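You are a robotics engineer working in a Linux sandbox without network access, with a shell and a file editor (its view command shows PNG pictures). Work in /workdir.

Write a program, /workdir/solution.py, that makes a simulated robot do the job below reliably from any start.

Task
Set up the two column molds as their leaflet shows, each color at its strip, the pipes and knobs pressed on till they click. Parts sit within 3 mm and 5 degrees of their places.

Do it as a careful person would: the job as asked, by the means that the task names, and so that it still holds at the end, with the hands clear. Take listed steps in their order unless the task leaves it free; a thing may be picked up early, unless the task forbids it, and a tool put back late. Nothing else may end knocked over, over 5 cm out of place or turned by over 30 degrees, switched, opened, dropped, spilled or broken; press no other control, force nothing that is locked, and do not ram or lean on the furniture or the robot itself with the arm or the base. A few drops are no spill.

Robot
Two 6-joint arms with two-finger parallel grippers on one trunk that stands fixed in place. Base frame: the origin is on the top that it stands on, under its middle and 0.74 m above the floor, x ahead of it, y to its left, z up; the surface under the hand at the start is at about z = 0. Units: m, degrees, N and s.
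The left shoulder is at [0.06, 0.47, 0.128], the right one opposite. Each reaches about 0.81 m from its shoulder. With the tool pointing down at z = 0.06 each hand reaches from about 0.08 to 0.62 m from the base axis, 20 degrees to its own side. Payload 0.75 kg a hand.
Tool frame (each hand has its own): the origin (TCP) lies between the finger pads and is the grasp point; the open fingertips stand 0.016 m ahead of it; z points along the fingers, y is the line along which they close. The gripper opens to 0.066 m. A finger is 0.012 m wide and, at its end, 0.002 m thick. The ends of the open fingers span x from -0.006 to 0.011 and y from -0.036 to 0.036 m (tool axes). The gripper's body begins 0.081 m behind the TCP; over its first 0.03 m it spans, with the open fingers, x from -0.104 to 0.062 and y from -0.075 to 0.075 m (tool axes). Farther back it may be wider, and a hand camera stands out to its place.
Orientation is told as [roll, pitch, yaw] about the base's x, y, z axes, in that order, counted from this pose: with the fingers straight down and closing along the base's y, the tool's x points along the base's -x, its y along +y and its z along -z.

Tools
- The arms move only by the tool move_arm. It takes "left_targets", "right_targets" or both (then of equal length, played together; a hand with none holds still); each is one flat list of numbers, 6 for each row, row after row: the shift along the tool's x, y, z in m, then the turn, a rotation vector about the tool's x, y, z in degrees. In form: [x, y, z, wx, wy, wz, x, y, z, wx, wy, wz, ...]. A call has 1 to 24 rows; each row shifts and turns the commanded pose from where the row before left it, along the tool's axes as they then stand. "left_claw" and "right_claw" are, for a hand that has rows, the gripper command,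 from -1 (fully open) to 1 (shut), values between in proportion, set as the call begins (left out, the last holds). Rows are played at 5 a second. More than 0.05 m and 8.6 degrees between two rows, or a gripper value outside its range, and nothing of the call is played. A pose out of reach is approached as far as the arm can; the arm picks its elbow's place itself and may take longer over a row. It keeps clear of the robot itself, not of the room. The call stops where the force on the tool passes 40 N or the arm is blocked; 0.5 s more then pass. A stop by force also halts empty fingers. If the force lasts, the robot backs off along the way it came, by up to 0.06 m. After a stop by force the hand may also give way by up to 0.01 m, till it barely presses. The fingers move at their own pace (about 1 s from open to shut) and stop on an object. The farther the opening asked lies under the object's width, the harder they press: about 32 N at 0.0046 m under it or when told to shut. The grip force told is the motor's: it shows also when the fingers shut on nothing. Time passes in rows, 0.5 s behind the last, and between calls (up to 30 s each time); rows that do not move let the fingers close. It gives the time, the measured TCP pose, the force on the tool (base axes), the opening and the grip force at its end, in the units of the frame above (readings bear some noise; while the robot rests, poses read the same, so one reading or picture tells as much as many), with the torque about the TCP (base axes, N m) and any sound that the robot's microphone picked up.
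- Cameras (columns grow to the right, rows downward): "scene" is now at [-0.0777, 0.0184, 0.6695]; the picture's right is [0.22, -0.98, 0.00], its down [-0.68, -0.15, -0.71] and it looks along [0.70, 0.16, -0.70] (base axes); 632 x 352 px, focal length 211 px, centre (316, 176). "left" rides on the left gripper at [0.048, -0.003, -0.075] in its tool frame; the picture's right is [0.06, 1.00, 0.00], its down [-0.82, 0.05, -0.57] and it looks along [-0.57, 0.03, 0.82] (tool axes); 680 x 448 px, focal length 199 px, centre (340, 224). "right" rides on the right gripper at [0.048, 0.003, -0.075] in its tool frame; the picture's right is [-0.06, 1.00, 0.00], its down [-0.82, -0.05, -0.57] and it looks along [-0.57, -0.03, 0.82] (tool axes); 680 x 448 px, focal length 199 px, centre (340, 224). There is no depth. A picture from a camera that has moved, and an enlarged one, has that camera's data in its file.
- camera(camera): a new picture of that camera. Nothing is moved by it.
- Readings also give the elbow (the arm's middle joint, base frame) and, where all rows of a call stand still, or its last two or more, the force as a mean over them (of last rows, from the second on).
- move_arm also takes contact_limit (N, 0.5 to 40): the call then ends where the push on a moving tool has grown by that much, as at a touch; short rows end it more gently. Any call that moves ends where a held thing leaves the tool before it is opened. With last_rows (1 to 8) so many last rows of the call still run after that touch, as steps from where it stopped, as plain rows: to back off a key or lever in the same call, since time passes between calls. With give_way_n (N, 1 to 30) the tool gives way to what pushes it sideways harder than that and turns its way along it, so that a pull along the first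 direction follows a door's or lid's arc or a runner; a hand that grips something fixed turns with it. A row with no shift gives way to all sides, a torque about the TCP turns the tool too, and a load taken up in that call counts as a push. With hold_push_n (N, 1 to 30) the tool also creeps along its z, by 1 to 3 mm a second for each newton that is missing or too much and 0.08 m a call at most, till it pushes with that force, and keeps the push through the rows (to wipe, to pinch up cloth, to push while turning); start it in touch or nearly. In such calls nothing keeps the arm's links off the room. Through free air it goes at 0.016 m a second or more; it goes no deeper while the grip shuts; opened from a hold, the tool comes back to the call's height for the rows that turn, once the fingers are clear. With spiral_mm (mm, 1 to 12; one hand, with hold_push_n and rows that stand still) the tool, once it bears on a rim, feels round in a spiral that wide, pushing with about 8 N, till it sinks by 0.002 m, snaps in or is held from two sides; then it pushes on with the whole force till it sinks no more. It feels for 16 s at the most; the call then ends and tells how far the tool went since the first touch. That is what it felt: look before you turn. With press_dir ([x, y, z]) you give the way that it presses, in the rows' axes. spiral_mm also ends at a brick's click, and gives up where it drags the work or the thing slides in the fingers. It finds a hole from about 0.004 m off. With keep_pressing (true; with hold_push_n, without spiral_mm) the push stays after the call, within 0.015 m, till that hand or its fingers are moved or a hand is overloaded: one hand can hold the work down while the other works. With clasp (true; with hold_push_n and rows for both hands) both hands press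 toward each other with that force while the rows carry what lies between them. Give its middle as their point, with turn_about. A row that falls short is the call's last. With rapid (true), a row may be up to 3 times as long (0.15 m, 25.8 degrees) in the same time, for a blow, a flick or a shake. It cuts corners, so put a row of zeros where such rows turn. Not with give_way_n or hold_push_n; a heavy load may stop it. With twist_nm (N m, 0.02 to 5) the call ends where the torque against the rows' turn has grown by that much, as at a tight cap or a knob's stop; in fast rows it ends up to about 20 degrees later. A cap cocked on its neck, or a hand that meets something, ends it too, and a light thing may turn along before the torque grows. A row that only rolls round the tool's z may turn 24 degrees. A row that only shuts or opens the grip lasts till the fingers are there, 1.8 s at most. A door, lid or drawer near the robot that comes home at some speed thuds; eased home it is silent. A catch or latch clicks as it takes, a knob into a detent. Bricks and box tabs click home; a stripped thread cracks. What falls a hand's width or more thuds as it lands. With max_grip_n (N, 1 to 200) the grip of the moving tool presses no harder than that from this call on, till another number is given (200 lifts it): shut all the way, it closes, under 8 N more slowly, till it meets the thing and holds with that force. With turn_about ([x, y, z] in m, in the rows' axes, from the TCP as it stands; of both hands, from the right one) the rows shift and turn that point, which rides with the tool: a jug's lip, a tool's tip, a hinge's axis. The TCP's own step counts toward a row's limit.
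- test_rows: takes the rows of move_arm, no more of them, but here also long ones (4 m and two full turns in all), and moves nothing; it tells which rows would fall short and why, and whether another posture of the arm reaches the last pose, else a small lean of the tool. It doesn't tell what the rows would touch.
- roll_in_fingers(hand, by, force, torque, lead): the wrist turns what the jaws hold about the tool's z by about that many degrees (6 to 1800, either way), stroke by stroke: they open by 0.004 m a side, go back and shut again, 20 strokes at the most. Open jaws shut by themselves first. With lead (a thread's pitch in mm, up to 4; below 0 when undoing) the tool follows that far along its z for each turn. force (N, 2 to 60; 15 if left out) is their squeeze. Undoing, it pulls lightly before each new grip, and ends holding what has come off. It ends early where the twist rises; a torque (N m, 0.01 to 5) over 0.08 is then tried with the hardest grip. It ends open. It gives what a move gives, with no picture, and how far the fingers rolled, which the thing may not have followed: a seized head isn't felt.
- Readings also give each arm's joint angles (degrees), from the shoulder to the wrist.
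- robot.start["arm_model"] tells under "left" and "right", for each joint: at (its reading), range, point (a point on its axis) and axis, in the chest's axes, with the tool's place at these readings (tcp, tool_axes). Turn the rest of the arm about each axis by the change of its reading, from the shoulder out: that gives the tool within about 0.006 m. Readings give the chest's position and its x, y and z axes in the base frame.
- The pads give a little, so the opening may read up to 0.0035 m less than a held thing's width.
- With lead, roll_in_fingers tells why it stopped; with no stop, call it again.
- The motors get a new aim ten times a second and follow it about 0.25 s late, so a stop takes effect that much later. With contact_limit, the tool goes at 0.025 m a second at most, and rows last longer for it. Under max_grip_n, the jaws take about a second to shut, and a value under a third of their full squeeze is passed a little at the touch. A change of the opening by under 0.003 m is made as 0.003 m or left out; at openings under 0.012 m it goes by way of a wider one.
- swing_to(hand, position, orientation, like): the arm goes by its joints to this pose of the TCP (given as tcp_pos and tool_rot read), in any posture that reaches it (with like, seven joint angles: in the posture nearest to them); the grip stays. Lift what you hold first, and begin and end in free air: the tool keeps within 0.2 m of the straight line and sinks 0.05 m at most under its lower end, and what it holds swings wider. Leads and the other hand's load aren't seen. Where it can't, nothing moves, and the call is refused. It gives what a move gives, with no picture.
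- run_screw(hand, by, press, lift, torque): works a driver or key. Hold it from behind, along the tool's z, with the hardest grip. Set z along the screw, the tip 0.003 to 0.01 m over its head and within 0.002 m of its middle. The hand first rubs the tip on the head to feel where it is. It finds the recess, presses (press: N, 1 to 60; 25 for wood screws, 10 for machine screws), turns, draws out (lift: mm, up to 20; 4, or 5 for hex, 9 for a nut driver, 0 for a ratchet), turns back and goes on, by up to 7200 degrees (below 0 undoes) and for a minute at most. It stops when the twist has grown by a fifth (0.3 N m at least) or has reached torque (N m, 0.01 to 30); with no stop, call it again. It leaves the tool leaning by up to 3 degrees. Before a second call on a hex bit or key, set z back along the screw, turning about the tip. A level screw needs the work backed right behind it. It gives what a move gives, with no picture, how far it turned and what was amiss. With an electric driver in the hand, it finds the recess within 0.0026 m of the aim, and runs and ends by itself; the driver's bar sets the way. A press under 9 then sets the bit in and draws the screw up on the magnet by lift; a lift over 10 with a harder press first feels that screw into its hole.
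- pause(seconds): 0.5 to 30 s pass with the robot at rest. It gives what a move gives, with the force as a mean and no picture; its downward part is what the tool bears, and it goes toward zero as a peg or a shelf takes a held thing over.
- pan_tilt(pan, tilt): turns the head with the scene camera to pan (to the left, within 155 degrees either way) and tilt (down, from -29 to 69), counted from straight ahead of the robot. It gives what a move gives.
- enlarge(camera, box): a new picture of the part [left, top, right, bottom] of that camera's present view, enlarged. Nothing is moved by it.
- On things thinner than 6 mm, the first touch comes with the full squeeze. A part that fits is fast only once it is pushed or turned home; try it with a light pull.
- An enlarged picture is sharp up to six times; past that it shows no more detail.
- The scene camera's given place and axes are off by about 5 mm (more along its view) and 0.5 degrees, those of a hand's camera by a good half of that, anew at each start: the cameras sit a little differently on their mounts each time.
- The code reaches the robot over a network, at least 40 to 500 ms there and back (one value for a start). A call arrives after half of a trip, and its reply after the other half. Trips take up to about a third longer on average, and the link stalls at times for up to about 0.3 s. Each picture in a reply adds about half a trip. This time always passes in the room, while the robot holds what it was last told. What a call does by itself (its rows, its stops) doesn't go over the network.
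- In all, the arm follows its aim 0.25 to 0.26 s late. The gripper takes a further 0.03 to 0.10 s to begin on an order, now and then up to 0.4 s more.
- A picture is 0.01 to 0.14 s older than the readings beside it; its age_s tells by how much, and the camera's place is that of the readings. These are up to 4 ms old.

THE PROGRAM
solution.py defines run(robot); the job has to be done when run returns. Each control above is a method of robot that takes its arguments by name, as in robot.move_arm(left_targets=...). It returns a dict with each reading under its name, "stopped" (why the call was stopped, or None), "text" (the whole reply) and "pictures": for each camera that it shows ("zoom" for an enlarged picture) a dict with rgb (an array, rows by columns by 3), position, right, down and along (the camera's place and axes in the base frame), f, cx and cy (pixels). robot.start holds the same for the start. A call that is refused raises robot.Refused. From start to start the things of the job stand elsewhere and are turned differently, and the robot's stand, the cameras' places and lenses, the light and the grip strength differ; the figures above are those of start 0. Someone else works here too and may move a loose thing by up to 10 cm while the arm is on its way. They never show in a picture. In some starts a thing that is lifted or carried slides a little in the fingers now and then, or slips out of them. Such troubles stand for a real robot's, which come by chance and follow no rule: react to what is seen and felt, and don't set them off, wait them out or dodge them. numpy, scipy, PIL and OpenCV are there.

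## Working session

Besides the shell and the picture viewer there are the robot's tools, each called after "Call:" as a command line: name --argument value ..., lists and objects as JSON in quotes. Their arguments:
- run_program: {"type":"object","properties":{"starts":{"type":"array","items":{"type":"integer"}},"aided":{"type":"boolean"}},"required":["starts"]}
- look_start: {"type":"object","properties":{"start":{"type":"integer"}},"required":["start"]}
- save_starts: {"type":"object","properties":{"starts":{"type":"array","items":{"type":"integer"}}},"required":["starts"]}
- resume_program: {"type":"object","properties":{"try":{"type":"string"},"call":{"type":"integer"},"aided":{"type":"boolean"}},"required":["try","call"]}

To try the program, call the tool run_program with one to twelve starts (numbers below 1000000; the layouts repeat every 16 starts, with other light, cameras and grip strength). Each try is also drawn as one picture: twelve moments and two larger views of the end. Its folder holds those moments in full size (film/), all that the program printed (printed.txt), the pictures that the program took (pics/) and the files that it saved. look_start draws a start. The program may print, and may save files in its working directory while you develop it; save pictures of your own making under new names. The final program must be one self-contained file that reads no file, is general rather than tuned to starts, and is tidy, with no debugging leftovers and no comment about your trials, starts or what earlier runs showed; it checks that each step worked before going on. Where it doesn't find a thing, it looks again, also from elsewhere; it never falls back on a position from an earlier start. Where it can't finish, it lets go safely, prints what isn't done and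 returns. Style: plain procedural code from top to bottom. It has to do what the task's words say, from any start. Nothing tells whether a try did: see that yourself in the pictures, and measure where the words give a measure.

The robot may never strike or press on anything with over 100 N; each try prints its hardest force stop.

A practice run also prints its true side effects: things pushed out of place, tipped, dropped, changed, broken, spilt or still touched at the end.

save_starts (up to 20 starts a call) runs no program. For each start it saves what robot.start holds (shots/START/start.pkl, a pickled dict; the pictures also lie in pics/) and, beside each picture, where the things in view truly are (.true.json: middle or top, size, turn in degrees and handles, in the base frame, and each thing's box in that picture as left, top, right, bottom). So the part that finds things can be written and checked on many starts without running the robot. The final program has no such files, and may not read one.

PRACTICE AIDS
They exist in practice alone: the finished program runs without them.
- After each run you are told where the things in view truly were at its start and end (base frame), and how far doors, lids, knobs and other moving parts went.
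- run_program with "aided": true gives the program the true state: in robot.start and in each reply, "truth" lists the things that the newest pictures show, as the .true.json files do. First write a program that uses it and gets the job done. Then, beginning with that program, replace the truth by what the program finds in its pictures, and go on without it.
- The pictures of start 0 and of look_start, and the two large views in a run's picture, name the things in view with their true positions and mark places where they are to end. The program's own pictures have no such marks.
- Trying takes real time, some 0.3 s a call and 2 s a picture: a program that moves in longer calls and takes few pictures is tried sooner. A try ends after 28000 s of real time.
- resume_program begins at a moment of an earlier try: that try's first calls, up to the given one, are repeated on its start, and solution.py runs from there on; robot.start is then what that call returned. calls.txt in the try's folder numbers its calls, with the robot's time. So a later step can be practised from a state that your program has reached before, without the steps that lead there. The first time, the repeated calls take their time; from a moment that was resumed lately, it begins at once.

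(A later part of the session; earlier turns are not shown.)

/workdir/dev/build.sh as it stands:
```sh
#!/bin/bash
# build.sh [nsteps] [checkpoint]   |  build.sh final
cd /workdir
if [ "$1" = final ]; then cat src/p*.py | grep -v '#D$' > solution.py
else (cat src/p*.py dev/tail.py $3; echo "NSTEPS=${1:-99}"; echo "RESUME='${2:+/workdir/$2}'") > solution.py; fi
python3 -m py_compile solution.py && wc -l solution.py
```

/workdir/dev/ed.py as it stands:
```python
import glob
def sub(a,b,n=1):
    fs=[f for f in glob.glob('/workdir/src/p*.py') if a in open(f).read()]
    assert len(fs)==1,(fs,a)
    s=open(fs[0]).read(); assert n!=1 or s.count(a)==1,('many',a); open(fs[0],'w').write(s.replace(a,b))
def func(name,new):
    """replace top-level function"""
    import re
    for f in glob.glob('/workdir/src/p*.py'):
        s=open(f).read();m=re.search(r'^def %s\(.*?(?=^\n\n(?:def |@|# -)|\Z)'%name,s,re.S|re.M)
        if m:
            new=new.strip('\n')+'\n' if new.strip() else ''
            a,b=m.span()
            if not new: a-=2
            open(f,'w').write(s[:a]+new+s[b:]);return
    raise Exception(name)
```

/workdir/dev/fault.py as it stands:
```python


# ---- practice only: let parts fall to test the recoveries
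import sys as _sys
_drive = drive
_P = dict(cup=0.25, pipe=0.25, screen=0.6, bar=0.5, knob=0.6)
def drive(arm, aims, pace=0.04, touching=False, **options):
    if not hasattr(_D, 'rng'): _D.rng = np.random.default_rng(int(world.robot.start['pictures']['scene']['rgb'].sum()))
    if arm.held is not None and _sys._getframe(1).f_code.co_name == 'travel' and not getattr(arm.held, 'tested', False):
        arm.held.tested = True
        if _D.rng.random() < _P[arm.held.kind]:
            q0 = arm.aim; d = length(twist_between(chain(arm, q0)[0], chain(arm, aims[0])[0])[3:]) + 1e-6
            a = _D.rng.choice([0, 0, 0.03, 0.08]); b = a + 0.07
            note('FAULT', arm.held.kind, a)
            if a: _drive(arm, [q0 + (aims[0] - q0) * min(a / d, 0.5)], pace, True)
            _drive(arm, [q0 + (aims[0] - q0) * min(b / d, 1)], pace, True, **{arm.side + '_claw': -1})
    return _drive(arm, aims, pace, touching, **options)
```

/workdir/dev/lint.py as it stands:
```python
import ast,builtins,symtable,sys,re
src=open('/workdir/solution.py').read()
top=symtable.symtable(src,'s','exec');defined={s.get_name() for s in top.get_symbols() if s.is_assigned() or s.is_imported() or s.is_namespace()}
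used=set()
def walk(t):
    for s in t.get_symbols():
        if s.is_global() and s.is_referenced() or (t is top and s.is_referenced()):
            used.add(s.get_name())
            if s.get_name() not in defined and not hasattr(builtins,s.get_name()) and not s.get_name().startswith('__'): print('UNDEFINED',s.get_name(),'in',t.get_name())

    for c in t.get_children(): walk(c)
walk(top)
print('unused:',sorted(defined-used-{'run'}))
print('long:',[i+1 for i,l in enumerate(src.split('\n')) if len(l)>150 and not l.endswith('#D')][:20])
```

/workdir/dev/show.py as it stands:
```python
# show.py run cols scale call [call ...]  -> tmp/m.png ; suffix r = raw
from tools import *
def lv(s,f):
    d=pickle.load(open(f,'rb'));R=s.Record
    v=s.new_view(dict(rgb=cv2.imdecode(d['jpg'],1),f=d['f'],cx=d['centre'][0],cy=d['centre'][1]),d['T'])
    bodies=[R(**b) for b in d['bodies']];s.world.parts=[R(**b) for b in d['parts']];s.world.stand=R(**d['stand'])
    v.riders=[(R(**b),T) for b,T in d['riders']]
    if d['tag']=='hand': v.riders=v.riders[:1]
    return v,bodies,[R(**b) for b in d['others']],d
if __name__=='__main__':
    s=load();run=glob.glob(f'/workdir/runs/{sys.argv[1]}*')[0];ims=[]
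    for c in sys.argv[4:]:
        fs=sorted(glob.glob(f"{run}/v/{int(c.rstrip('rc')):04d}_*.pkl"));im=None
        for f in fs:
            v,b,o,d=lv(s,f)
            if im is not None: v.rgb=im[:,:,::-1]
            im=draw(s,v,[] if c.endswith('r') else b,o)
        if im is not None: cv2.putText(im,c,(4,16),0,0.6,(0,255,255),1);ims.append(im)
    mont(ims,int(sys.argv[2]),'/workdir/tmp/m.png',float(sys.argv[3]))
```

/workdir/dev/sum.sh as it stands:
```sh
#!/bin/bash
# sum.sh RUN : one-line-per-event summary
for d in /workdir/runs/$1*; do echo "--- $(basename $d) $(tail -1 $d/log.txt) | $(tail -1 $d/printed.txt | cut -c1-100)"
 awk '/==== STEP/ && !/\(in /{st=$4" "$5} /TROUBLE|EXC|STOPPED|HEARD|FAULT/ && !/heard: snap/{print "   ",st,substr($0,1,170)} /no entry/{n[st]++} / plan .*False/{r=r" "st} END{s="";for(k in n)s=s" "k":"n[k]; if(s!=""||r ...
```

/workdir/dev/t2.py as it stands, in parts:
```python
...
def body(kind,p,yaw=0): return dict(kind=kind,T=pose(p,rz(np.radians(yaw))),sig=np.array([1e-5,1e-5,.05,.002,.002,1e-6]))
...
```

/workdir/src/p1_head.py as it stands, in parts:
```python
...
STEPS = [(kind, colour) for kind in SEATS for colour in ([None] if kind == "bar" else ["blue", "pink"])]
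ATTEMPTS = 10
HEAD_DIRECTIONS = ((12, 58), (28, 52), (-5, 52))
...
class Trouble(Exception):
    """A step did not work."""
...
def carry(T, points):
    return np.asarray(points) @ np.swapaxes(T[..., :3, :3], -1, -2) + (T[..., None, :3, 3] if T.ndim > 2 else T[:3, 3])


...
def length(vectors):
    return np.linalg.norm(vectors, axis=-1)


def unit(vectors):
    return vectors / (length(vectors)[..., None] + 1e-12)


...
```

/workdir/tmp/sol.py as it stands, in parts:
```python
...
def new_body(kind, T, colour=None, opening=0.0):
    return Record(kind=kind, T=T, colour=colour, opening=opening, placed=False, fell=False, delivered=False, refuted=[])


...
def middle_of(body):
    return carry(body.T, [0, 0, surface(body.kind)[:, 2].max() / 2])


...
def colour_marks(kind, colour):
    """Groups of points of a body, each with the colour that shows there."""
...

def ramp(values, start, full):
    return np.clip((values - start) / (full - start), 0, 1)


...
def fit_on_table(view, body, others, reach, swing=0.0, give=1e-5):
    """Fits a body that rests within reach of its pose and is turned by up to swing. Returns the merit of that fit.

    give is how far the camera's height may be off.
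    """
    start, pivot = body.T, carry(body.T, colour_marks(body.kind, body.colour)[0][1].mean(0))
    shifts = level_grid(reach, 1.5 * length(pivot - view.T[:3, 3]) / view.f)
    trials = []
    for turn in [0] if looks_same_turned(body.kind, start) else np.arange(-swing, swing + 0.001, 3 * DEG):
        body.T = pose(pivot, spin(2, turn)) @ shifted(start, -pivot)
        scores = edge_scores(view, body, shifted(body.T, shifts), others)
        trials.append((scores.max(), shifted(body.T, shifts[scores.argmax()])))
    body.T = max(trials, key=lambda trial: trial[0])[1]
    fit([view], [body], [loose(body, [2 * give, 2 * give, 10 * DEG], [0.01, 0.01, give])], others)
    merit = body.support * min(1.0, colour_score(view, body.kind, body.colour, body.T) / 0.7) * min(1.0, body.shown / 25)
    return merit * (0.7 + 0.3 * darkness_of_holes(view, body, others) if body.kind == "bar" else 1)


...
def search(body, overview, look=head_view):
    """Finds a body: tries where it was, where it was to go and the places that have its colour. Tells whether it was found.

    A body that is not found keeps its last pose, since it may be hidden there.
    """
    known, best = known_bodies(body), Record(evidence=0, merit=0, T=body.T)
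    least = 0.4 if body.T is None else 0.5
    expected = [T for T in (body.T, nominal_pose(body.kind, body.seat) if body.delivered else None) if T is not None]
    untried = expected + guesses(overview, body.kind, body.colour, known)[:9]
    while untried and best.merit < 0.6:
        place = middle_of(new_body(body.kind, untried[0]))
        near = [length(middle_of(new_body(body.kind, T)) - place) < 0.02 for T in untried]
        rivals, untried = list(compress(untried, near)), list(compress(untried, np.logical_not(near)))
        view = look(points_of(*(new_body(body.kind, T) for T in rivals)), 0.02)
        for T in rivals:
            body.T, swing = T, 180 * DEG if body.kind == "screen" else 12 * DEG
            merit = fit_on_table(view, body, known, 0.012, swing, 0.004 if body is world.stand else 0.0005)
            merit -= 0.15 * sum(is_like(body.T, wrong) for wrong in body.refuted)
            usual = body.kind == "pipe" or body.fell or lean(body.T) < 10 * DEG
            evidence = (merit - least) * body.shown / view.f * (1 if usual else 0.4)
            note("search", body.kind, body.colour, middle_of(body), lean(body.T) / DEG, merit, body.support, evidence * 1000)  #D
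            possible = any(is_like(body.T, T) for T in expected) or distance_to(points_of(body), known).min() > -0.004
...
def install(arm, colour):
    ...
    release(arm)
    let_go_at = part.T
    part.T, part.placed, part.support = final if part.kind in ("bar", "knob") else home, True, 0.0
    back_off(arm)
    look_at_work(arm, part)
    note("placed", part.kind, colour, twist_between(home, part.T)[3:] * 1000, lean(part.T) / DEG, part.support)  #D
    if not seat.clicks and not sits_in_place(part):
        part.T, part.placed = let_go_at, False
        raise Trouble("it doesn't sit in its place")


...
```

```bash
cd /workdir/dev && python3 - <<'EOF'
from ed import *
sub('''    while untried and best.merit < 0.6:
        place = middle_of(new_body(body.kind, untried[0]))
        near = [length(middle_of(new_body(body.kind, T)) - place) < 0.02 for T in untried]
        rivals, untried = list(compress(untried, near)), list(compress(untried, np.logical_not(near)))
''','''    while untried and best.merit < 0.68:
        sights = np.array([colour_centre(body, T) for T in untried]) - overview.T[:3, 3]
        near = length(np.cross(unit(sights), sights[0])) < 0.02
        rivals, untried = list(compress(untried, near)), list(compress(untried, ~near))
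''')
sub('''    start, pivot = body.T, carry(body.T, colour_marks(body.kind, body.colour)[0][1].mean(0))
''','''    start, pivot = body.T, colour_centre(body, body.T)
''')
sub('''def ramp(values, start, full):''','''def colour_centre(body, T):
    return carry(T, colour_marks(body.kind, body.colour)[0][1].mean(0))


def ramp(values, start, full):''')
EOF
cd .. && dev/build.sh 99 "" dev/fault.py && python3 dev/lint.py; grep -n "doesn't sit" -B6 runs/029_start25/log.txt | cut -c1-220; ls runs/029_start25/v | awk -F_ '$1>225 && $1<262' | tr '\n' ' '
```

```text
1911 solution.py
UNDEFINED experiment in run
unused: ['_copy']
long: [1838, 1851, 1853, 1857]
297-256   steer [0.61 -0.36 -0.13] [1.2 0.6] -0.89
298-257   steer [0.576 -0.322 0.235] [-0.21 0.62] 1.78
299-258 lowered [0.7 -0.8 -1.0] [-1.0 -0.8 1.2]
300-261   glide [0.446 -0.140 -0.064] [-1.4 2.4 2.7]
301-262 sight [-0.136 0.064 -0.081] [0.8 1.1 0.2] ((stand 190 0.93) (pipe 105 0.93) (pipe 163 0.88) (cup 109 0.94) (cup 117 0.89))
302-262 placed screen blue [0.000 0.000 0.000] 0.000 0.00
303:262 TROUBLE it doesn't sit in its place
0228_overview.pkl 0228_search.pkl 0231_look.pkl 0233_look.pkl 0236_look.pkl 0240_hand.pkl 0242_hand.pkl 0242_sight.pkl 0244_hand.pkl 0244_sight.pkl 0250_hand.pkl 
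```

```bash
cd /workdir/dev && python3 - <<'EOF'
from ed import *
sub('''raise Trouble("it doesn't sit in its place")''','''raise Trouble("it is not seen to sit in its place")''')
sub("ATTEMPTS = 10","ATTEMPTS = 14")
EOF
cd .. && dev/build.sh 99 "" dev/fault.py; cp -r src tmp/src_ctx7a
```

```text
1911 solution.py
```

Call:
run_program --starts '[16,18,19,24,25,28,29,30]' --aided true

```text
start 16: the program ran to its end; ended at 806 s after 487 calls; force stops 0; side effects: none; picture: runs/030_start16/film.png
truly, at the start (base frame, m): pipe end cup middle [0.311, 0.25, 0.012], turned 103.0 degrees; pink flower screen middle [0.512, 0.382, 0.071], turned 28.0 degrees; pipe end cup middle [0.229, -0.046, 0.012], turned 151.0 degrees; blue star screen middle [0.243, 0.098, 0.071], turned -139.0 degrees; wooden guide bar middle [0.479, 0.126, 0.008], turned -76.0 degrees; clear mold pipe middle [0.415, 0.265, 0.025], turned -173.0 degrees; pink pull knob middle [0.198, 0.163, 0.01], turned -142.0 degrees; clear mold pipe middle [0.4, -0.091, 0.025], turned -161.0 degrees; blue pull knob middle [0.28, 0.035, 0.01], turned -100.0 degrees; column mold stand middle [0.365, 0.1, 0.011], turned -90.0 degrees; heart block middle [0.375, -0.2, 0.014], turned -93.0 degrees; letter n block middle [0.305, -0.2, 0.014], turned -94.0 degrees; letter o block middle [0.375, -0.255, 0.014], turned -87.0 degrees; letter p block middle [0.305, -0.255, 0.014], turned -85.0 degrees; column mold leaflet middle [0.629, 0.1, 0.133], turned -90.0 degrees; red clamp nut middle [0.27, -0.35, 0.007], turned 0.0 degrees
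truly, at the end (base frame, m): pipe end cup middle [0.365, 0.145, 0.024], turned 105.0 degrees; pink flower screen middle [0.366, 0.145, 0.089], turned -3.0 degrees; pipe end cup middle [0.365, 0.054, 0.024], turned -128.0 degrees; blue star screen middle [0.364, 0.054, 0.089], turned -108.0 degrees; wooden guide bar middle [0.366, 0.099, 0.121], turned -91.0 degrees; clear mold pipe middle [0.365, 0.145, 0.068], turned 32.0 degrees; pink pull knob middle [0.366, 0.145, 0.158], turned -120.0 degrees; clear mold pipe middle [0.365, 0.054, 0.068], turned -56.0 degrees; blue pull knob middle [0.364, 0.054, 0.158], turned -110.0 degrees; embosser bed middle [0.365, -0.39, 0.022], turned -90.0 degrees; red clamp nut middle [0.27, -0.43, 0.007], turned 0.0 degrees; clamp frame middle [0.47, -0.39, 0.005], turned -90.0 degrees; embosser leaflet middle [0.629, -0.39, 0.133], turned -90.0 degrees; red clamp nut middle [0.27, -0.35, 0.007], turned 0.0 degrees; letter o block middle [0.375, -0.255, 0.014], turned -87.0 degrees; letter p block middle [0.305, -0.255, 0.014], turned -85.0 degrees
Trouble: it slipped out of the fingers
Trouble: it slipped out of the fingers
Trouble: it slipped out of the fingers
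Trouble: it lies the other way round
Trouble: it lies the other way round
Trouble: it lies the other way round
Trouble: it lies the other way round
Trouble: it slipped out of the fingers
Both molds are set up.

start 18: the program ran to its end; ended at 573 s after 398 calls; force stops 0; side effects: none; picture: runs/030_start18/film.png
truly, at the start (base frame, m): pipe end cup middle [0.166, 0.183, 0.012], turned -35.0 degrees; pink flower screen middle [0.366, 0.272, 0.071], turned 143.0 degrees; pipe end cup middle [0.329, -0.047, 0.012], turned -17.0 degrees; blue star screen middle [0.168, -0.016, 0.071], turned -137.0 degrees; wooden guide bar middle [0.481, 0.136, 0.008], turned -101.0 degrees; clear mold pipe middle [0.484, 0.372, 0.025], turned 89.0 degrees; pink pull knob middle [0.219, 0.266, 0.01], turned -23.0 degrees; clear mold pipe middle [0.436, -0.089, 0.025], turned 19.0 degrees; blue pull knob middle [0.243, 0.031, 0.01], turned -36.0 degrees; column mold stand middle [0.365, 0.1, 0.011], turned -90.0 degrees; letter n block middle [0.305, -0.2, 0.014], turned -94.0 degrees; heart block middle [0.375, -0.2, 0.014], turned -93.0 degrees; letter p block middle [0.305, -0.255, 0.014], turned -85.0 degrees; letter o block middle [0.375, -0.255, 0.014], turned -87.0 degrees; column mold leaflet middle [0.621, 0.103, 0.133], turned -90.0 degrees; red clamp nut middle [0.27, -0.35, 0.007], turned 0.0 degrees
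truly, at the end (base frame, m): pipe end cup middle [0.366, 0.145, 0.024], turned -19.0 degrees; pink flower screen middle [0.366, 0.146, 0.089], turned 70.0 degrees; pipe end cup middle [0.366, 0.054, 0.024], turned 3.0 degrees; blue star screen middle [0.366, 0.054, 0.089], turned -126.0 degrees; wooden guide bar middle [0.366, 0.099, 0.121], turned 90.0 degrees; clear mold pipe middle [0.366, 0.145, 0.068], turned 31.0 degrees; pink pull knob middle [0.366, 0.146, 0.158], turned -5.0 degrees; clear mold pipe middle [0.366, 0.054, 0.068], turned -58.0 degrees; blue pull knob middle [0.366, 0.054, 0.158], turned -5.0 degrees; embosser bed middle [0.365, -0.39, 0.022], turned -90.0 degrees; red clamp nut middle [0.27, -0.43, 0.007], turned 0.0 degrees; clamp frame middle [0.47, -0.39, 0.005], turned -90.0 degrees; embosser leaflet middle [0.629, -0.39, 0.133], turned -90.0 degrees; red clamp nut middle [0.27, -0.35, 0.007], turned 0.0 degrees; letter o block middle [0.375, -0.255, 0.014], turned -87.0 degrees; letter p block middle [0.305, -0.255, 0.014], turned -85.0 degrees
Trouble: it slipped out of the fingers
Both molds are set up.

start 19: the program ran to its end; ended at 692 s after 496 calls; force stops 0; side effects: none; picture: runs/030_start19/film.png
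truly, at the start (base frame, m): pipe end cup middle [0.263, 0.26, 0.012], turned 31.0 degrees; pink flower screen middle [0.157, 0.079, 0.071], turned 159.0 degrees; pipe end cup middle [0.316, -0.134, 0.012], turned -166.0 degrees; blue star screen middle [0.472, 0.059, 0.071], turned -143.0 degrees; wooden guide bar middle [0.336, 0.376, 0.008], turned 23.0 degrees; clear mold pipe middle [0.476, 0.278, 0.05], turned -89.0 degrees; pink pull knob middle [0.27, 0.165, 0.01], turned -66.0 degrees; clear mold pipe middle [0.427, -0.105, 0.025], turned 128.0 degrees; blue pull knob middle [0.193, -0.03, 0.01], turned -110.0 degrees; embosser bed middle [0.365, -0.39, 0.022], turned -90.0 degrees; clamp frame middle [0.47, -0.39, 0.005], turned -90.0 degrees; red clamp nut middle [0.27, -0.43, 0.007], turned 0.0 degrees; red clamp nut middle [0.27, -0.35, 0.007], turned 0.0 degrees; embosser leaflet middle [0.629, -0.39, 0.133], turned -90.0 degrees; letter o block middle [0.375, -0.255, 0.014], turned -87.0 degrees; letter p block middle [0.305, -0.255, 0.014], turned -85.0 degrees
truly, at the end (base frame, m): pipe end cup middle [0.365, 0.145, 0.024], turned 31.0 degrees; pink flower screen middle [0.365, 0.144, 0.089], turned -171.0 degrees; pipe end cup middle [0.366, 0.054, 0.024], turned -116.0 degrees; blue star screen middle [0.366, 0.053, 0.089], turned -144.0 degrees; wooden guide bar middle [0.365, 0.099, 0.121], turned -90.0 degrees; clear mold pipe middle [0.365, 0.145, 0.068], turned 36.0 degrees; pink pull knob middle [0.365, 0.144, 0.158], turned -179.0 degrees; clear mold pipe middle [0.366, 0.054, 0.068], turned -134.0 degrees; blue pull knob middle [0.366, 0.053, 0.158], turned -61.0 degrees; embosser bed middle [0.365, -0.39, 0.022], turned -90.0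 degrees; red clamp nut middle [0.27, -0.43, 0.007], turned 0.0 degrees; clamp frame middle [0.47, -0.39, 0.005], turned -90.0 degrees; embosser leaflet middle [0.629, -0.39, 0.133], turned -90.0 degrees; red clamp nut middle [0.27, -0.35, 0.007], turned 0.0 degrees; letter o block middle [0.375, -0.255, 0.014], turned -87.0 degrees; letter p block middle [0.305, -0.255, 0.014], turned -85.0 degrees
Trouble: it slipped out of the fingers
Trouble: it was not where it had been seen
Trouble: it slipped out of the fingers
Trouble: it slipped out of the fingers
Both molds are set up.

start 24: the program ran to its end; ended at 482 s after 379 calls; force stops 0; side effects: none; picture: runs/030_start24/film.png
truly, at the start (base frame, m): pipe end cup middle [0.176, 0.191, 0.012], turned 40.0 degrees; pink flower screen middle [0.363, 0.452, 0.071], turned -8.0 degrees; pipe end cup middle [0.315, 0.039, 0.012], turned 76.0 degrees; blue star screen middle [0.441, -0.07, 0.071], turned 156.0 degrees; wooden guide bar middle [0.234, 0.375, 0.008], turned -8.0 degrees; clear mold pipe middle [0.472, 0.312, 0.025], turned 75.0 degrees; pink pull knob middle [0.209, 0.298, 0.01], turned 170.0 degrees; clear mold pipe middle [0.434, 0.05, 0.025], turned -178.0 degrees; blue pull knob middle [0.202, 0.064, 0.01], turned -165.0 degrees; embosser bed middle [0.365, -0.29, 0.022], turned -90.0 degrees; red clamp nut middle [0.27, -0.33, 0.007], turned 0.0 degrees; clamp frame middle [0.47, -0.29, 0.005], turned -90.0 degrees; embosser leaflet middle [0.629, -0.29, 0.133], turned -90.0 degrees; red clamp nut middle [0.27, -0.25, 0.007], turned 0.0 degrees; column mold stand middle [0.365, 0.2, 0.011], turned -90.0 degrees; letter o block middle [0.375, -0.155, 0.014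], turned -87.0 degrees
truly, at the end (base frame, m): pipe end cup middle [0.366, 0.246, 0.024], turned 83.0 degrees; pink flower screen middle [0.365, 0.247, 0.089], turned 24.0 degrees; pipe end cup middle [0.365, 0.155, 0.024], turned 82.0 degrees; blue star screen middle [0.364, 0.155, 0.089], turned -125.0 degrees; wooden guide bar middle [0.365, 0.201, 0.121], turned -91.0 degrees; clear mold pipe middle [0.366, 0.246, 0.068], turned 31.0 degrees; pink pull knob middle [0.365, 0.247, 0.158], turned -165.0 degrees; clear mold pipe middle [0.365, 0.155, 0.068], turned -123.0 degrees; blue pull knob middle [0.364, 0.155, 0.158], turned -147.0 degrees; embosser bed middle [0.365, -0.29, 0.022], turned -90.0 degrees; red clamp nut middle [0.27, -0.33, 0.007], turned 0.0 degrees; clamp frame middle [0.47, -0.29, 0.005], turned -90.0 degrees; embosser leaflet middle [0.629, -0.29, 0.133], turned -90.0 degrees; red clamp nut middle [0.27, -0.25, 0.007], turned 0.0 degrees; column mold stand middle [0.365, 0.2, 0.011], turned -90.0 degrees; column mold leaflet middle [0.629, 0.2, 0.133], turned -90.0 degrees
Trouble: it slipped out of the fingers
Both molds are set up.

start 25: the program ran to its end; ended at 722 s after 475 calls; force stops 0; side effects: none; picture: runs/030_start25/film.png
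truly, at the start (base frame, m): pipe end cup middle [0.233, 0.265, 0.012], turned 163.0 degrees; pink flower screen middle [0.202, 0.082, 0.071], turned 5.0 degrees; pipe end cup middle [0.209, -0.029, 0.012], turned 48.0 degrees; blue star screen middle [0.271, -0.124, 0.071], turned -146.0 degrees; wooden guide bar middle [0.417, 0.105, 0.008], turned -70.0 degrees; clear mold pipe middle [0.384, 0.266, 0.025], turned 17.0 degrees; pink pull knob middle [0.235, 0.173, 0.01], turned 92.0 degrees; clear mold pipe middle [0.397, -0.06, 0.025], turned 31.0 degrees; blue pull knob middle [0.115, -0.031, 0.01], turned 178.0 degrees; column mold stand middle [0.315, 0.1, 0.011], turned -90.0 degrees; heart block middle [0.325, -0.2, 0.014], turned -93.0 degrees; letter n block middle [0.255, -0.2, 0.014], turned -94.0 degrees; column mold leaflet middle [0.579, 0.1, 0.133], turned -90.0 degrees; letter o block middle [0.325, -0.255, 0.014], turned -87.0 degrees; letter p block middle [0.255, -0.255, 0.014], turned -85.0 degrees; red clamp nut middle [0.22, -0.35, 0.007], turned 0.0 degrees
truly, at the end (base frame, m): pipe end cup middle [0.315, 0.147, 0.024], turned 163.0 degrees; pink flower screen middle [0.316, 0.146, 0.089], turned -84.0 degrees; pipe end cup middle [0.315, 0.055, 0.024], turned 77.0 degrees; blue star screen middle [0.315, 0.056, 0.089], turned -158.0 degrees; wooden guide bar middle [0.386, 0.086, 0.008], turned -80.0 degrees; clear mold pipe middle [0.315, 0.147, 0.068], turned 45.0 degrees; pink pull knob middle [0.235, 0.173, 0.01], turned 92.0 degrees; clear mold pipe middle [0.315, 0.055, 0.068], turned 96.0 degrees; blue pull knob middle [0.115, -0.031, 0.01], turned 178.0 degrees; embosser leaflet middle [0.579, -0.39, 0.133], turned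 -90.0 degrees; clamp frame middle [0.42, -0.39, 0.005], turned -90.0 degrees; embosser bed middle [0.315, -0.39, 0.022], turned -90.0 degrees; red clamp nut middle [0.22, -0.43, 0.007], turned 0.0 degrees; red clamp nut middle [0.22, -0.35, 0.007], turned 0.0 degrees; letter o block middle [0.325, -0.255, 0.014], turned -87.0 degrees; letter p block middle [0.255, -0.255, 0.014], turned -85.0 degrees
Trouble: it slipped out of the fingers
Trouble: it can't be set down as it is held
Trouble: it can't be set down as it is held
Trouble: it slipped out of the fingers
Trouble: it slipped out of the fingers
Trouble: it lies the other way round
Trouble: it can't be reached
Trouble: it lies the other way round
Trouble: it can't be reached
Trouble: it lies the other way round
Trouble: it can't be reached
Trouble: it lies the other way round
Trouble: it can't be reached
Trouble: it lies the other way round
Trouble: it can't be reached
Trouble: it lies the other way round
Trouble: it can't be reached
Trouble: it lies the other way round
Not done: bar, blue knob, pink knob

start 28: the program ran to its end; ended at 925 s after 578 calls; force stops 0; side effects: none; picture: runs/030_start28/film.png
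truly, at the start (base frame, m): pipe end cup middle [0.098, 0.219, 0.012], turned 127.0 degrees; pink flower screen middle [0.216, 0.313, 0.071], turned 48.0 degrees; pipe end cup middle [0.134, -0.087, 0.012], turned -50.0 degrees; blue star screen middle [0.205, 0.084, 0.071], turned -115.0 degrees; wooden guide bar middle [0.419, 0.075, 0.008], turned 78.0 degrees; clear mold pipe middle [0.407, 0.287, 0.025], turned -114.0 degrees; pink pull knob middle [0.215, 0.142, 0.01], turned -62.0 degrees; clear mold pipe middle [0.358, -0.122, 0.025], turned -34.0 degrees; blue pull knob middle [0.262, -0.056, 0.01], turned 107.0 degrees; heart block middle [0.325, -0.2, 0.014], turned -93.0 degrees; column mold stand middle [0.315, 0.1, 0.011], turned -90.0 degrees; letter n block middle [0.255, -0.2, 0.014], turned -94.0 degrees; column mold leaflet middle [0.579, 0.1, 0.133], turned -90.0 degrees; letter o block middle [0.325, -0.255, 0.014], turned -87.0 degrees; letter p block middle [0.255, -0.255, 0.014], turned -85.0 degrees; red clamp nut middle [0.22, -0.35, 0.007], turned 0.0 degrees
truly, at the end (base frame, m): pipe end cup middle [0.314, 0.146, 0.024], turned 128.0 degrees; pink flower screen middle [0.314, 0.146, 0.089], turned -103.0 degrees; pipe end cup middle [0.316, 0.054, 0.024], turned -7.0 degrees; blue star screen middle [0.316, 0.054, 0.089], turned -3.0 degrees; wooden guide bar middle [0.315, 0.1, 0.121], turned -89.0 degrees; clear mold pipe middle [0.314, 0.146, 0.068], turned -116.0 degrees; pink pull knob middle [0.314, 0.146, 0.158], turned 36.0 degrees; clear mold pipe middle [0.316, 0.054, 0.068], turned 30.0 degrees; blue pull knob middle [0.316, 0.054, 0.158], turned -28.0 degrees; embosser leaflet middle [0.579, -0.39, 0.133], turned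 -90.0 degrees; embosser bed middle [0.315, -0.39, 0.022], turned -90.0 degrees; clamp frame middle [0.42, -0.39, 0.005], turned -90.0 degrees; red clamp nut middle [0.22, -0.43, 0.007], turned 0.0 degrees; red clamp nut middle [0.22, -0.35, 0.007], turned 0.0 degrees; letter o block middle [0.325, -0.255, 0.014], turned -87.0 degrees; letter p block middle [0.255, -0.255, 0.014], turned -85.0 degrees
Trouble: it slipped out of the fingers
Trouble: it was not where it had been seen
Trouble: it slipped out of the fingers
Trouble: it slipped out of the fingers
Trouble: it slipped out of the fingers
Trouble: it slipped out of the fingers
Both molds are set up.

start 29: the program ran to its end; ended at 557 s after 397 calls; force stops 0; side effects: none; picture: runs/030_start29/film.png
truly, at the start (base frame, m): pipe end cup middle [0.257, 0.162, 0.012], turned -64.0 degrees; pink flower screen middle [0.379, 0.251, 0.071], turned -53.0 degrees; pipe end cup middle [0.165, 0.017, 0.012], turned -118.0 degrees; blue star screen middle [0.476, 0.187, 0.071], turned -145.0 degrees; wooden guide bar middle [0.325, 0.375, 0.008], turned 170.0 degrees; clear mold pipe middle [0.456, 0.338, 0.025], turned 90.0 degrees; pink pull knob middle [0.148, 0.172, 0.01], turned -39.0 degrees; clear mold pipe middle [0.411, -0.04, 0.025], turned 9.0 degrees; blue pull knob middle [0.28, -0.042, 0.01], turned 88.0 degrees; embosser bed middle [0.365, -0.39, 0.022], turned -90.0 degrees; clamp frame middle [0.47, -0.39, 0.005], turned -90.0 degrees; red clamp nut middle [0.27, -0.43, 0.007], turned 0.0 degrees; red clamp nut middle [0.27, -0.35, 0.007], turned 0.0 degrees; embosser leaflet middle [0.629, -0.39, 0.133], turned -90.0 degrees; letter o block middle [0.375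, -0.255, 0.014], turned -87.0 degrees; letter p block middle [0.305, -0.255, 0.014], turned -85.0 degrees
truly, at the end (base frame, m): pipe end cup middle [0.365, 0.054, 0.024], turned -49.0 degrees; pink flower screen middle [0.366, 0.146, 0.089], turned -66.0 degrees; pipe end cup middle [0.365, 0.146, 0.024], turned -34.0 degrees; blue star screen middle [0.365, 0.053, 0.089], turned -154.0 degrees; wooden guide bar middle [0.366, 0.1, 0.121], turned 89.0 degrees; clear mold pipe middle [0.365, 0.146, 0.068], turned -179.0 degrees; pink pull knob middle [0.366, 0.146, 0.158], turned -16.0 degrees; clear mold pipe middle [0.365, 0.054, 0.068], turned 34.0 degrees; blue pull knob middle [0.365, 0.053, 0.158], turned 87.0 degrees; embosser bed middle [0.365, -0.39, 0.022], turned -90.0 degrees; red clamp nut middle [0.27, -0.43, 0.007], turned 0.0 degrees; embosser leaflet middle [0.629, -0.39, 0.133], turned -90.0 degrees; clamp frame middle [0.47, -0.39, 0.005], turned -90.0 degrees; red clamp nut middle [0.27, -0.35, 0.007], turned 0.0 degrees; letter o block middle [0.375, -0.255, 0.014], turned -87.0 degrees; letter p block middle [0.305, -0.255, 0.014], turned -85.0 degrees
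Trouble: it slipped out of the fingers
Trouble: it slipped out of the fingers
Both molds are set up.

start 30: the program ran to its end; ended at 687 s after 489 calls; force stops 0; side effects: none; picture: runs/030_start30/film.png
truly, at the start (base frame, m): pipe end cup middle [0.117, 0.227, 0.012], turned 127.0 degrees; pink flower screen middle [0.273, 0.132, 0.071], turned -112.0 degrees; pipe end cup middle [0.46, -0.132, 0.012], turned -115.0 degrees; blue star screen middle [0.263, 0.012, 0.071], turned 125.0 degrees; wooden guide bar middle [0.446, 0.003, 0.008], turned 99.0 degrees; clear mold pipe middle [0.45, 0.301, 0.025], turned -59.0 degrees; pink pull knob middle [0.154, 0.096, 0.01], turned 51.0 degrees; clear mold pipe middle [0.367, -0.032, 0.025], turned -91.0 degrees; blue pull knob middle [0.215, 0.229, 0.01], turned -8.0 degrees; heart block middle [0.375, -0.15, 0.014], turned -93.0 degrees; letter n block middle [0.305, -0.15, 0.014], turned -94.0 degrees; letter o block middle [0.375, -0.205, 0.014], turned -87.0 degrees; letter p block middle [0.305, -0.205, 0.014], turned -85.0 degrees; column mold stand middle [0.365, 0.15, 0.011], turned -90.0 degrees; red clamp nut middle [0.27, -0.3, 0.007], turned 0.0 degrees; embosser bed middle [0.365, -0.34, 0.022], turned -90.0 degrees
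truly, at the end (base frame, m): pipe end cup middle [0.366, 0.195, 0.024], turned 162.0 degrees; pink flower screen middle [0.366, 0.194, 0.089], turned -94.0 degrees; pipe end cup middle [0.366, 0.104, 0.024], turned 44.0 degrees; blue star screen middle [0.367, 0.103, 0.089], turned 14.0 degrees; wooden guide bar middle [0.367, 0.149, 0.121], turned 89.0 degrees; clear mold pipe middle [0.366, 0.195, 0.068], turned 47.0 degrees; pink pull knob middle [0.366, 0.194, 0.158], turned 64.0 degrees; clear mold pipe middle [0.366, 0.104, 0.068], turned -74.0 degrees; blue pull knob middle [0.367, 0.103, 0.158], turned 77.0 degrees; embosser bed middle [0.365, -0.34, 0.022], turned -90.0 degrees; red clamp nut middle [0.27, -0.38, 0.007], turned 0.0 degrees; clamp frame middle [0.47, -0.34, 0.005], turned -90.0 degrees; embosser leaflet middle [0.629, -0.34, 0.133], turned -90.0 degrees; red clamp nut middle [0.27, -0.3, 0.007], turned 0.0 degrees; letter o block middle [0.375, -0.205, 0.014], turned -87.0 degrees; letter p block middle [0.305, -0.206, 0.014], turned -81.0 degrees
Trouble: it can't be set down as it is held
Trouble: it slipped out of the fingers
Trouble: it slipped out of the fingers
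Trouble: it slipped out of the fingers
Trouble: it slipped out of the fingers
Trouble: it slipped out of the fingers
Both molds are set up.
```

```bash
cd /workdir && dev/sum.sh 030 | cut -c1-150
```

```text
--- 030_start16 487 END clock 806.00 real 625 | Both molds are set up.
    (cup blue) 45 FAULT cup 0.080
    (cup blue) 47 TROUBLE it slipped out of the fingers
    (bar None) 299 FAULT bar 0.00
    (bar None) 300 TROUBLE it slipped out of the fingers
    (knob blue) 348 FAULT knob 0.00
    (knob blue) 349 TROUBLE it slipped out of the fingers
    (knob blue) 359 TROUBLE it lies the other way round
    (knob blue) 368 TROUBLE it lies the other way round
    (knob blue) 376 TROUBLE it lies the other way round
    (knob blue) 385 TROUBLE it lies the other way round
    (knob pink) 441 FAULT knob 0.00
    (knob pink) 442 TROUBLE it slipped out of the fingers
    misses (knob pink):1 (knob blue):1 (cup blue):2 relays (knob blue) (knob blue)
--- 030_start18 398 END clock 573.20 real 463 | Both molds are set up.
    (screen pink) 237 FAULT screen 0.00
    (screen pink) 238 TROUBLE it slipped out of the fingers
    misses relays (screen pink)
--- 030_start19 496 END clock 691.90 real 555 | Both molds are set up.
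    (cup blue) 48 FAULT cup 0.00
    (cup blue) 49 TROUBLE it slipped out of the fingers
    (cup blue) 58 TROUBLE it was not where it had been seen
    (pipe pink) 190 FAULT pipe 0.00
    (pipe pink) 191 TROUBLE it slipped out of the fingers
    (knob pink) 411 FAULT knob 0.080
    (knob pink) 413 HEARD heard: thud
    (knob pink) 413 TROUBLE it slipped out of the fingers
    misses (knob pink):2 (screen blue):3 relays (knob pink)
--- 030_start24 379 END clock 481.60 real 409 | Both molds are set up.
    (screen pink) 215 FAULT screen 0.00
    (screen pink) 216 TROUBLE it slipped out of the fingers
    misses relays (screen pink)
--- 030_start25 475 END clock 721.50 real 619 | Not done: bar, blue knob, pink knob
    (pipe blue) 120 FAULT pipe 0.00
    (pipe blue) 121 TROUBLE it slipped out of the fingers
    (screen blue) 213 TROUBLE it can't be set down as it is held
    (screen blue) 218 TROUBLE it can't be set down as it is held
    (screen pink) 284 FAULT screen 0.00
    (screen pink) 285 TROUBLE it slipped out of the fingers
    (bar None) 389 FAULT bar 0.080
    (bar None) 391 HEARD heard: thud
    (bar None) 391 TROUBLE it slipped out of the fingers
    (bar None) 400 TROUBLE it lies the other way round
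    (bar None) 405 TROUBLE it can't be reached
    (bar None) 412 TROUBLE it lies the other way round
    (bar None) 417 TROUBLE it can't be reached
    (bar None) 424 TROUBLE it lies the other way round
    (bar None) 429 TROUBLE it can't be reached
    (bar None) 436 TROUBLE it lies the other way round
    (bar None) 441 TROUBLE it can't be reached
    (bar None) 448 TROUBLE it lies the other way round
    (bar None) 453 TROUBLE it can't be reached
    (bar None) 460 TROUBLE it lies the other way round
    (bar None) 465 TROUBLE it can't be reached
    (bar None) 473 TROUBLE it lies the other way round
    misses relays (screen pink) (screen pink) (bar None) (bar None) (bar None) (bar None) (bar None) (bar None) (bar None)
--- 030_start28 578 END clock 924.50 real 778 | Both molds are set up.
    (cup pink) 86 FAULT cup 0.00
    (cup pink) 87 TROUBLE it slipped out of the fingers
    (pipe blue) 126 TROUBLE it was not where it had been seen
    (screen blue) 212 FAULT screen 0.030
    (screen blue) 214 HEARD heard: thud
    (screen blue) 214 TROUBLE it slipped out of the fingers
    (screen pink) 308 FAULT screen 0.080
    (screen pink) 310 HEARD heard: thud
    (screen pink) 310 TROUBLE it slipped out of the fingers
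    (bar None) 423 FAULT bar 0.00
    (bar None) 424 TROUBLE it slipped out of the fingers
    (knob blue) 484 FAULT knob 0.080
    (knob blue) 486 HEARD heard: thud
    (knob blue) 486 TROUBLE it slipped out of the fingers
    misses (bar None):1 relays (screen blue) (screen pink) (screen pink) (knob blue)
--- 030_start29 397 END clock 557.30 real 444 | Both molds are set up.
    (cup pink) 77 STOPPED stopped in row 1 (left hand): the held thing left the tool; the commanded pose is now the measured one
    (cup pink) 77 TROUBLE it slipped out of the fingers
    (bar None) 275 FAULT bar 0.080
    (bar None) 277 HEARD heard: thud
    (bar None) 277 TROUBLE it slipped out of the fingers
    misses (screen blue):1 (knob blue):2 relays
--- 030_start30 489 END clock 686.70 real 549 | Both molds are set up.
    (cup blue) 47 TROUBLE it can't be set down as it is held
    (cup blue) 48 FAULT cup 0.00
    (cup blue) 49 HEARD heard: thud
    (cup blue) 49 TROUBLE it slipped out of the fingers
    (pipe blue) 148 FAULT pipe 0.00
    (pipe blue) 149 TROUBLE it slipped out of the fingers
    (screen blue) 239 FAULT screen 0.030
    (screen blue) 241 TROUBLE it slipped out of the fingers
    (bar None) 360 FAULT bar 0.00
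    (bar None) 361 TROUBLE it slipped out of the fingers
    (knob blue) 413 FAULT knob 0.080
    (knob blue) 415 HEARD heard: thud
    (knob blue) 415 TROUBLE it slipped out of the fingers
    misses relays (screen blue)
```

```bash
cd /workdir && awk '$1>=349 && $1<=400' runs/030_start16/log.txt | grep -E "search|look|plan|TROUB|lost|gripped|in hand" | cut -c1-160; echo; awk '$1>=391 && $1<=420' runs/030_start25/log.txt | grep -E "search|look|plan|TROUB|lost" | cut -c1-160; echo;  awk '$1>=195 && $1<=232' runs/030_start25/log.txt | grep -E "search|look|plan|TROUB|lost|gripped|in hand" | cut -c1-160; echo; awk '$1>=30 && $1<=58' runs/030_start30/log.txt | grep -E "search|look|plan|TROUB|lost|gripped|in hand|travel" | cut -c1-160
```

```text
349 TROUBLE it slipped out of the fingers
355 search knob blue [0.291 0.034 0.010] 0.001 1.00 1.00 19.85
355 search knob blue [0.290 0.033 0.010] 180.00 0.78 0.78 17.64
355 search knob blue [0.292 0.034 0.011] 90.00 0.603 0.627 9.45
355 plan knob blue left 15.00 1.12 True
359 look knob [-0.0 0.0 4.4] [-0.4 -0.3 -2.2] 1.00 44
359 look knob [177.4 30.2 -0.0] [0.1 0.1 19.8] 0.84 89
359 TROUBLE it lies the other way round
364 plan knob blue left 127.50 15.36 False
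368 look knob [-0.0 -0.0 -4.4] [0.6 0.1 -2.0] 0.82 83
368 look knob [176.4 35.7 -0.0] [1.1 0.3 -21.3] 1.00 60
368 TROUBLE it lies the other way round
373 plan knob blue left 15.00 2.33 True
376 look knob [-0.0 0.0 -3.4] [-1.5 -1.0 -0.7] 1.00 43
376 look knob [177.3 30.7 -0.0] [-1.2 -0.6 19.7] 0.85 89
376 TROUBLE it lies the other way round
381 plan knob blue left 127.50 17.67 False
385 look knob [-0.013 -0.051 0.197] [1.1 0.6 -0.5] 0.84 83
385 look knob [178.1 25.8 -0.1] [1.1 0.5 -19.3] 1.00 60
385 TROUBLE it lies the other way round
390 plan knob blue left -15.00 2.40 True
393 look knob [0.003 -0.040 0.162] [0.05 -0.48 -0.85] 1.00 61
393 look knob [-178.2 -25.1 0.0] [-0.7 0.0 18.9] 0.88 88
395 look knob [0.013 -0.018 -0.012] [0.3 -1.2 1.1] 1.00 59
398 look knob [0.021 -0.014 0.084] [0.06 0.84 -0.46] 1.00 57
400 gripped 0.021 [0.388 -0.331 -0.154] [-1.2 0.2 -0.0]

391 TROUBLE it slipped out of the fingers
397 search bar tan [0.382 0.088 0.008] 0.006 0.419 0.72 3.02
397 plan bar None right 22.50 5.41 False
400 look bar [0.111 0.018 0.048] [3.1 -0.3 -2.4] 0.93 189
400 look bar [-177.2 -30.9 -0.0] [3.2 -0.9 13.6] 0.88 306
400 TROUBLE it lies the other way round
405 TROUBLE it can't be reached
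409 search bar tan [0.382 0.088 0.008] 0.004 0.427 0.75 4.22
409 plan bar None right 22.50 5.75 False
412 look bar [0.108 0.024 0.012] [2.9 0.2 -2.1] 0.92 186
412 look bar [-177.3 -30.9 0.0] [3.0 -0.5 13.9] 0.84 303
412 TROUBLE it lies the other way round
417 TROUBLE it can't be reached

198 lost bar tan 0.598 0.99
199 search bar tan [0.416 0.107 0.008] 0.019 0.665 0.88 33.42
199 search bar tan [0.417 0.107 0.008] 0.006 0.663 0.88 33.00
199 search bar tan [0.414 0.106 0.011] 90.00 0.333 0.514 -18.26
199 search bar tan [0.417 0.107 0.011] 89.99 0.351 0.510 -13.65
199 search bar tan [0.420 0.108 0.008] 179.99 0.528 0.632 3.08
200 search bar tan [0.430 0.071 0.007] 0.006 0.406 0.626 -18.96
200 search bar tan [0.433 0.072 0.008] 179.99 0.381 0.544 -12.88
200 search bar tan [0.425 0.074 0.011] 90.00 0.326 0.490 -18.87
200 search bar tan [0.429 0.076 0.011] 89.99 0.337 0.488 -14.82
201 search bar tan [0.409 0.127 0.007] 0.005 0.350 0.677 -30.51
201 plan screen blue right -22.50 1.19 True
204 look screen [-0.051 -0.044 -0.058] [-0.08 0.73 0.30] 1.00 103
206 look screen [-0.036 0.004 -0.078] [0.18 0.64 0.77] 1.00 96
209 look screen [0.003 -0.015 0.137] [-0.02 -0.57 -0.65] 1.00 92
211 gripped 0.006 [0.037 -0.482 -0.017] [-0.7 0.2 1.4]
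213 in hand screen [-0.0 -1.4 0.0] [-2.2 -0.2 0.6] (1.02 0.99) 87 0.006
213 TROUBLE it can't be set down as it is held
218 TROUBLE it can't be set down as it is held
223 in hand screen [-0.0 1.6 0.1] [-0.010 0.021 -0.257] (0.97 0.98) 87 0.006
232 lost screen blue 0.503 inf

31   travel 1 [-0.044 0.100 0.347] [-2.3 -1.0 -0.1]
33   travel 1 [-0.014 0.216 -0.095] [1.1 -0.4 -0.1]
36   travel 1 [-0.119 -0.229 -0.117] [1.3 -0.2 -0.1]
37 look cup [-0.002 -0.005 -0.001] [-2.5 2.1 0.1] 1.00 206
39 look cup [0.003 -0.003 0.002] [0.191 -0.070 0.117] 1.00 201
43 look cup [-0.002 -0.006 0.001] [-0.155 0.132 -0.176] 1.00 193
45 gripped 0.055 [0.452 -0.211 0.201] [-0.2 -1.6 -1.9]
47 in hand cup [0.2 -1.3 0.4] [-0.3 0.4 -3.6] (0.84 1.00) 196 0.055
47 TROUBLE it can't be set down as it is held
49 TROUBLE it slipped out of the fingers
51   travel 1 [-0.072 0.485 0.030] [1.0 -1.6 -1.8]
55 search cup grey [0.449 -0.133 0.012] 0.013 0.96 0.96 71.51
55 search cup grey [0.434 -0.128 0.028] 90.00 0.519 0.519 14.63
55 search cup grey [0.449 -0.133 0.012] 179.99 0.94 0.94 50.39
55 plan cup blue right 22.50 5.08 True
57   travel 1 [-0.476 -0.022 0.134] [1.0 -0.7 -3.1]
58 look cup [-0.000 -0.001 0.000] [-2.3 1.9 -0.1] 1.00 207
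58 look cup [179.6 12.7 0.0] [-2.3 1.9 24.0] 1.00 126
```

```bash
cd /workdir/dev && cat crop.py; ls ../runs/030_start16/v | awk -F_ '$1>349 && $1<400' | tr '\n' ' '; ls ../runs/030_start25/v | awk -F_ '$1>391 && $1<413' | tr '\n' ' '
```

```text
# crop.py run kind size cols call[o]...   close-ups of a body; suffix o = overlay
from show import *
s=load();ims=[];run=glob.glob(f'/workdir/runs/{sys.argv[1]}*')[0];kind=sys.argv[2];S=int(sys.argv[3])
for c in sys.argv[5:]:
    for f in sorted(glob.glob(f"{run}/v/{int(c.rstrip('o')):04d}_*")):
        v,b,o,d=lv(s,f);x=[x for x in b if x.kind==kind]
        if not x: continue
        uv=s.project(v,s.points_of(x[0]));m=(uv.min(0)+uv.max(0))/2;r=(uv.max(0)-uv.min(0)).max()/2+10;k=S/2/r
        im=cv2.warpAffine(np.ascontiguousarray(v.rgb[:,:,::-1]),np.array([[k,0,S/2-0.5-k*(m[0]-.5)],[0,k,S/2-0.5-k*(m[1]-.5)]]),(S,S),flags=cv2.INTER_CUBIC)
        if c.endswith('o'):
            for u in s.visible_edges(v,x[0],[*b,*o])[1]: cv2.circle(im,tuple(map(int,((u-m)*k+S/2-.5)*16)),20,(0,255,0),-1,cv2.LINE_AA,4)
        cv2.putText(im,c,(4,16),0,0.6,(0,255,255),1);ims.append(im);break
mont(ims,int(sys.argv[4]),'/workdir/tmp/m.png',1)
0355_overview.pkl 0355_search.pkl 0359_look.pkl 0359_lookf.pkl 0364_overview.pkl 0368_look.pkl 0368_lookf.pkl 0373_overview.pkl 0376_look.pkl 0376_lookf.pkl 0381_overview.pkl 0385_look.pkl 0385_lookf.pkl 0390_overview.pkl 0393_look.pkl 0393_lookf.pkl 0395_look.pkl 0398_look.pkl 0397_overview.pkl 0397_search.pkl 0400_look.pkl 0400_lookf.pkl 0405_overview.pkl 0409_overview.pkl 0409_search.pkl 0412_look.pkl 0412_lookf.pkl 
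```

```bash
cd /workdir/dev && python3 crop.py 030_start16 knob 300 4 359 359o 368 368o >/dev/null; cp ../tmp/m.png ../tmp/m1.png; python3 crop.py 030_start25 bar 500 3 397 400 400o; python3 - <<'EOF'
import cv2,numpy as np
a=cv2.imread('/workdir/tmp/m1.png');b=cv2.imread('/workdir/tmp/m.png')
w=max(a.shape[1],b.shape[1]);p=lambda x:np.pad(x,((0,0),(0,w-x.shape[1]),(0,0)))
cv2.imwrite('/workdir/tmp/m.png',np.vstack([p(a),p(b)]))
EOF
```

```text
(no output)
```

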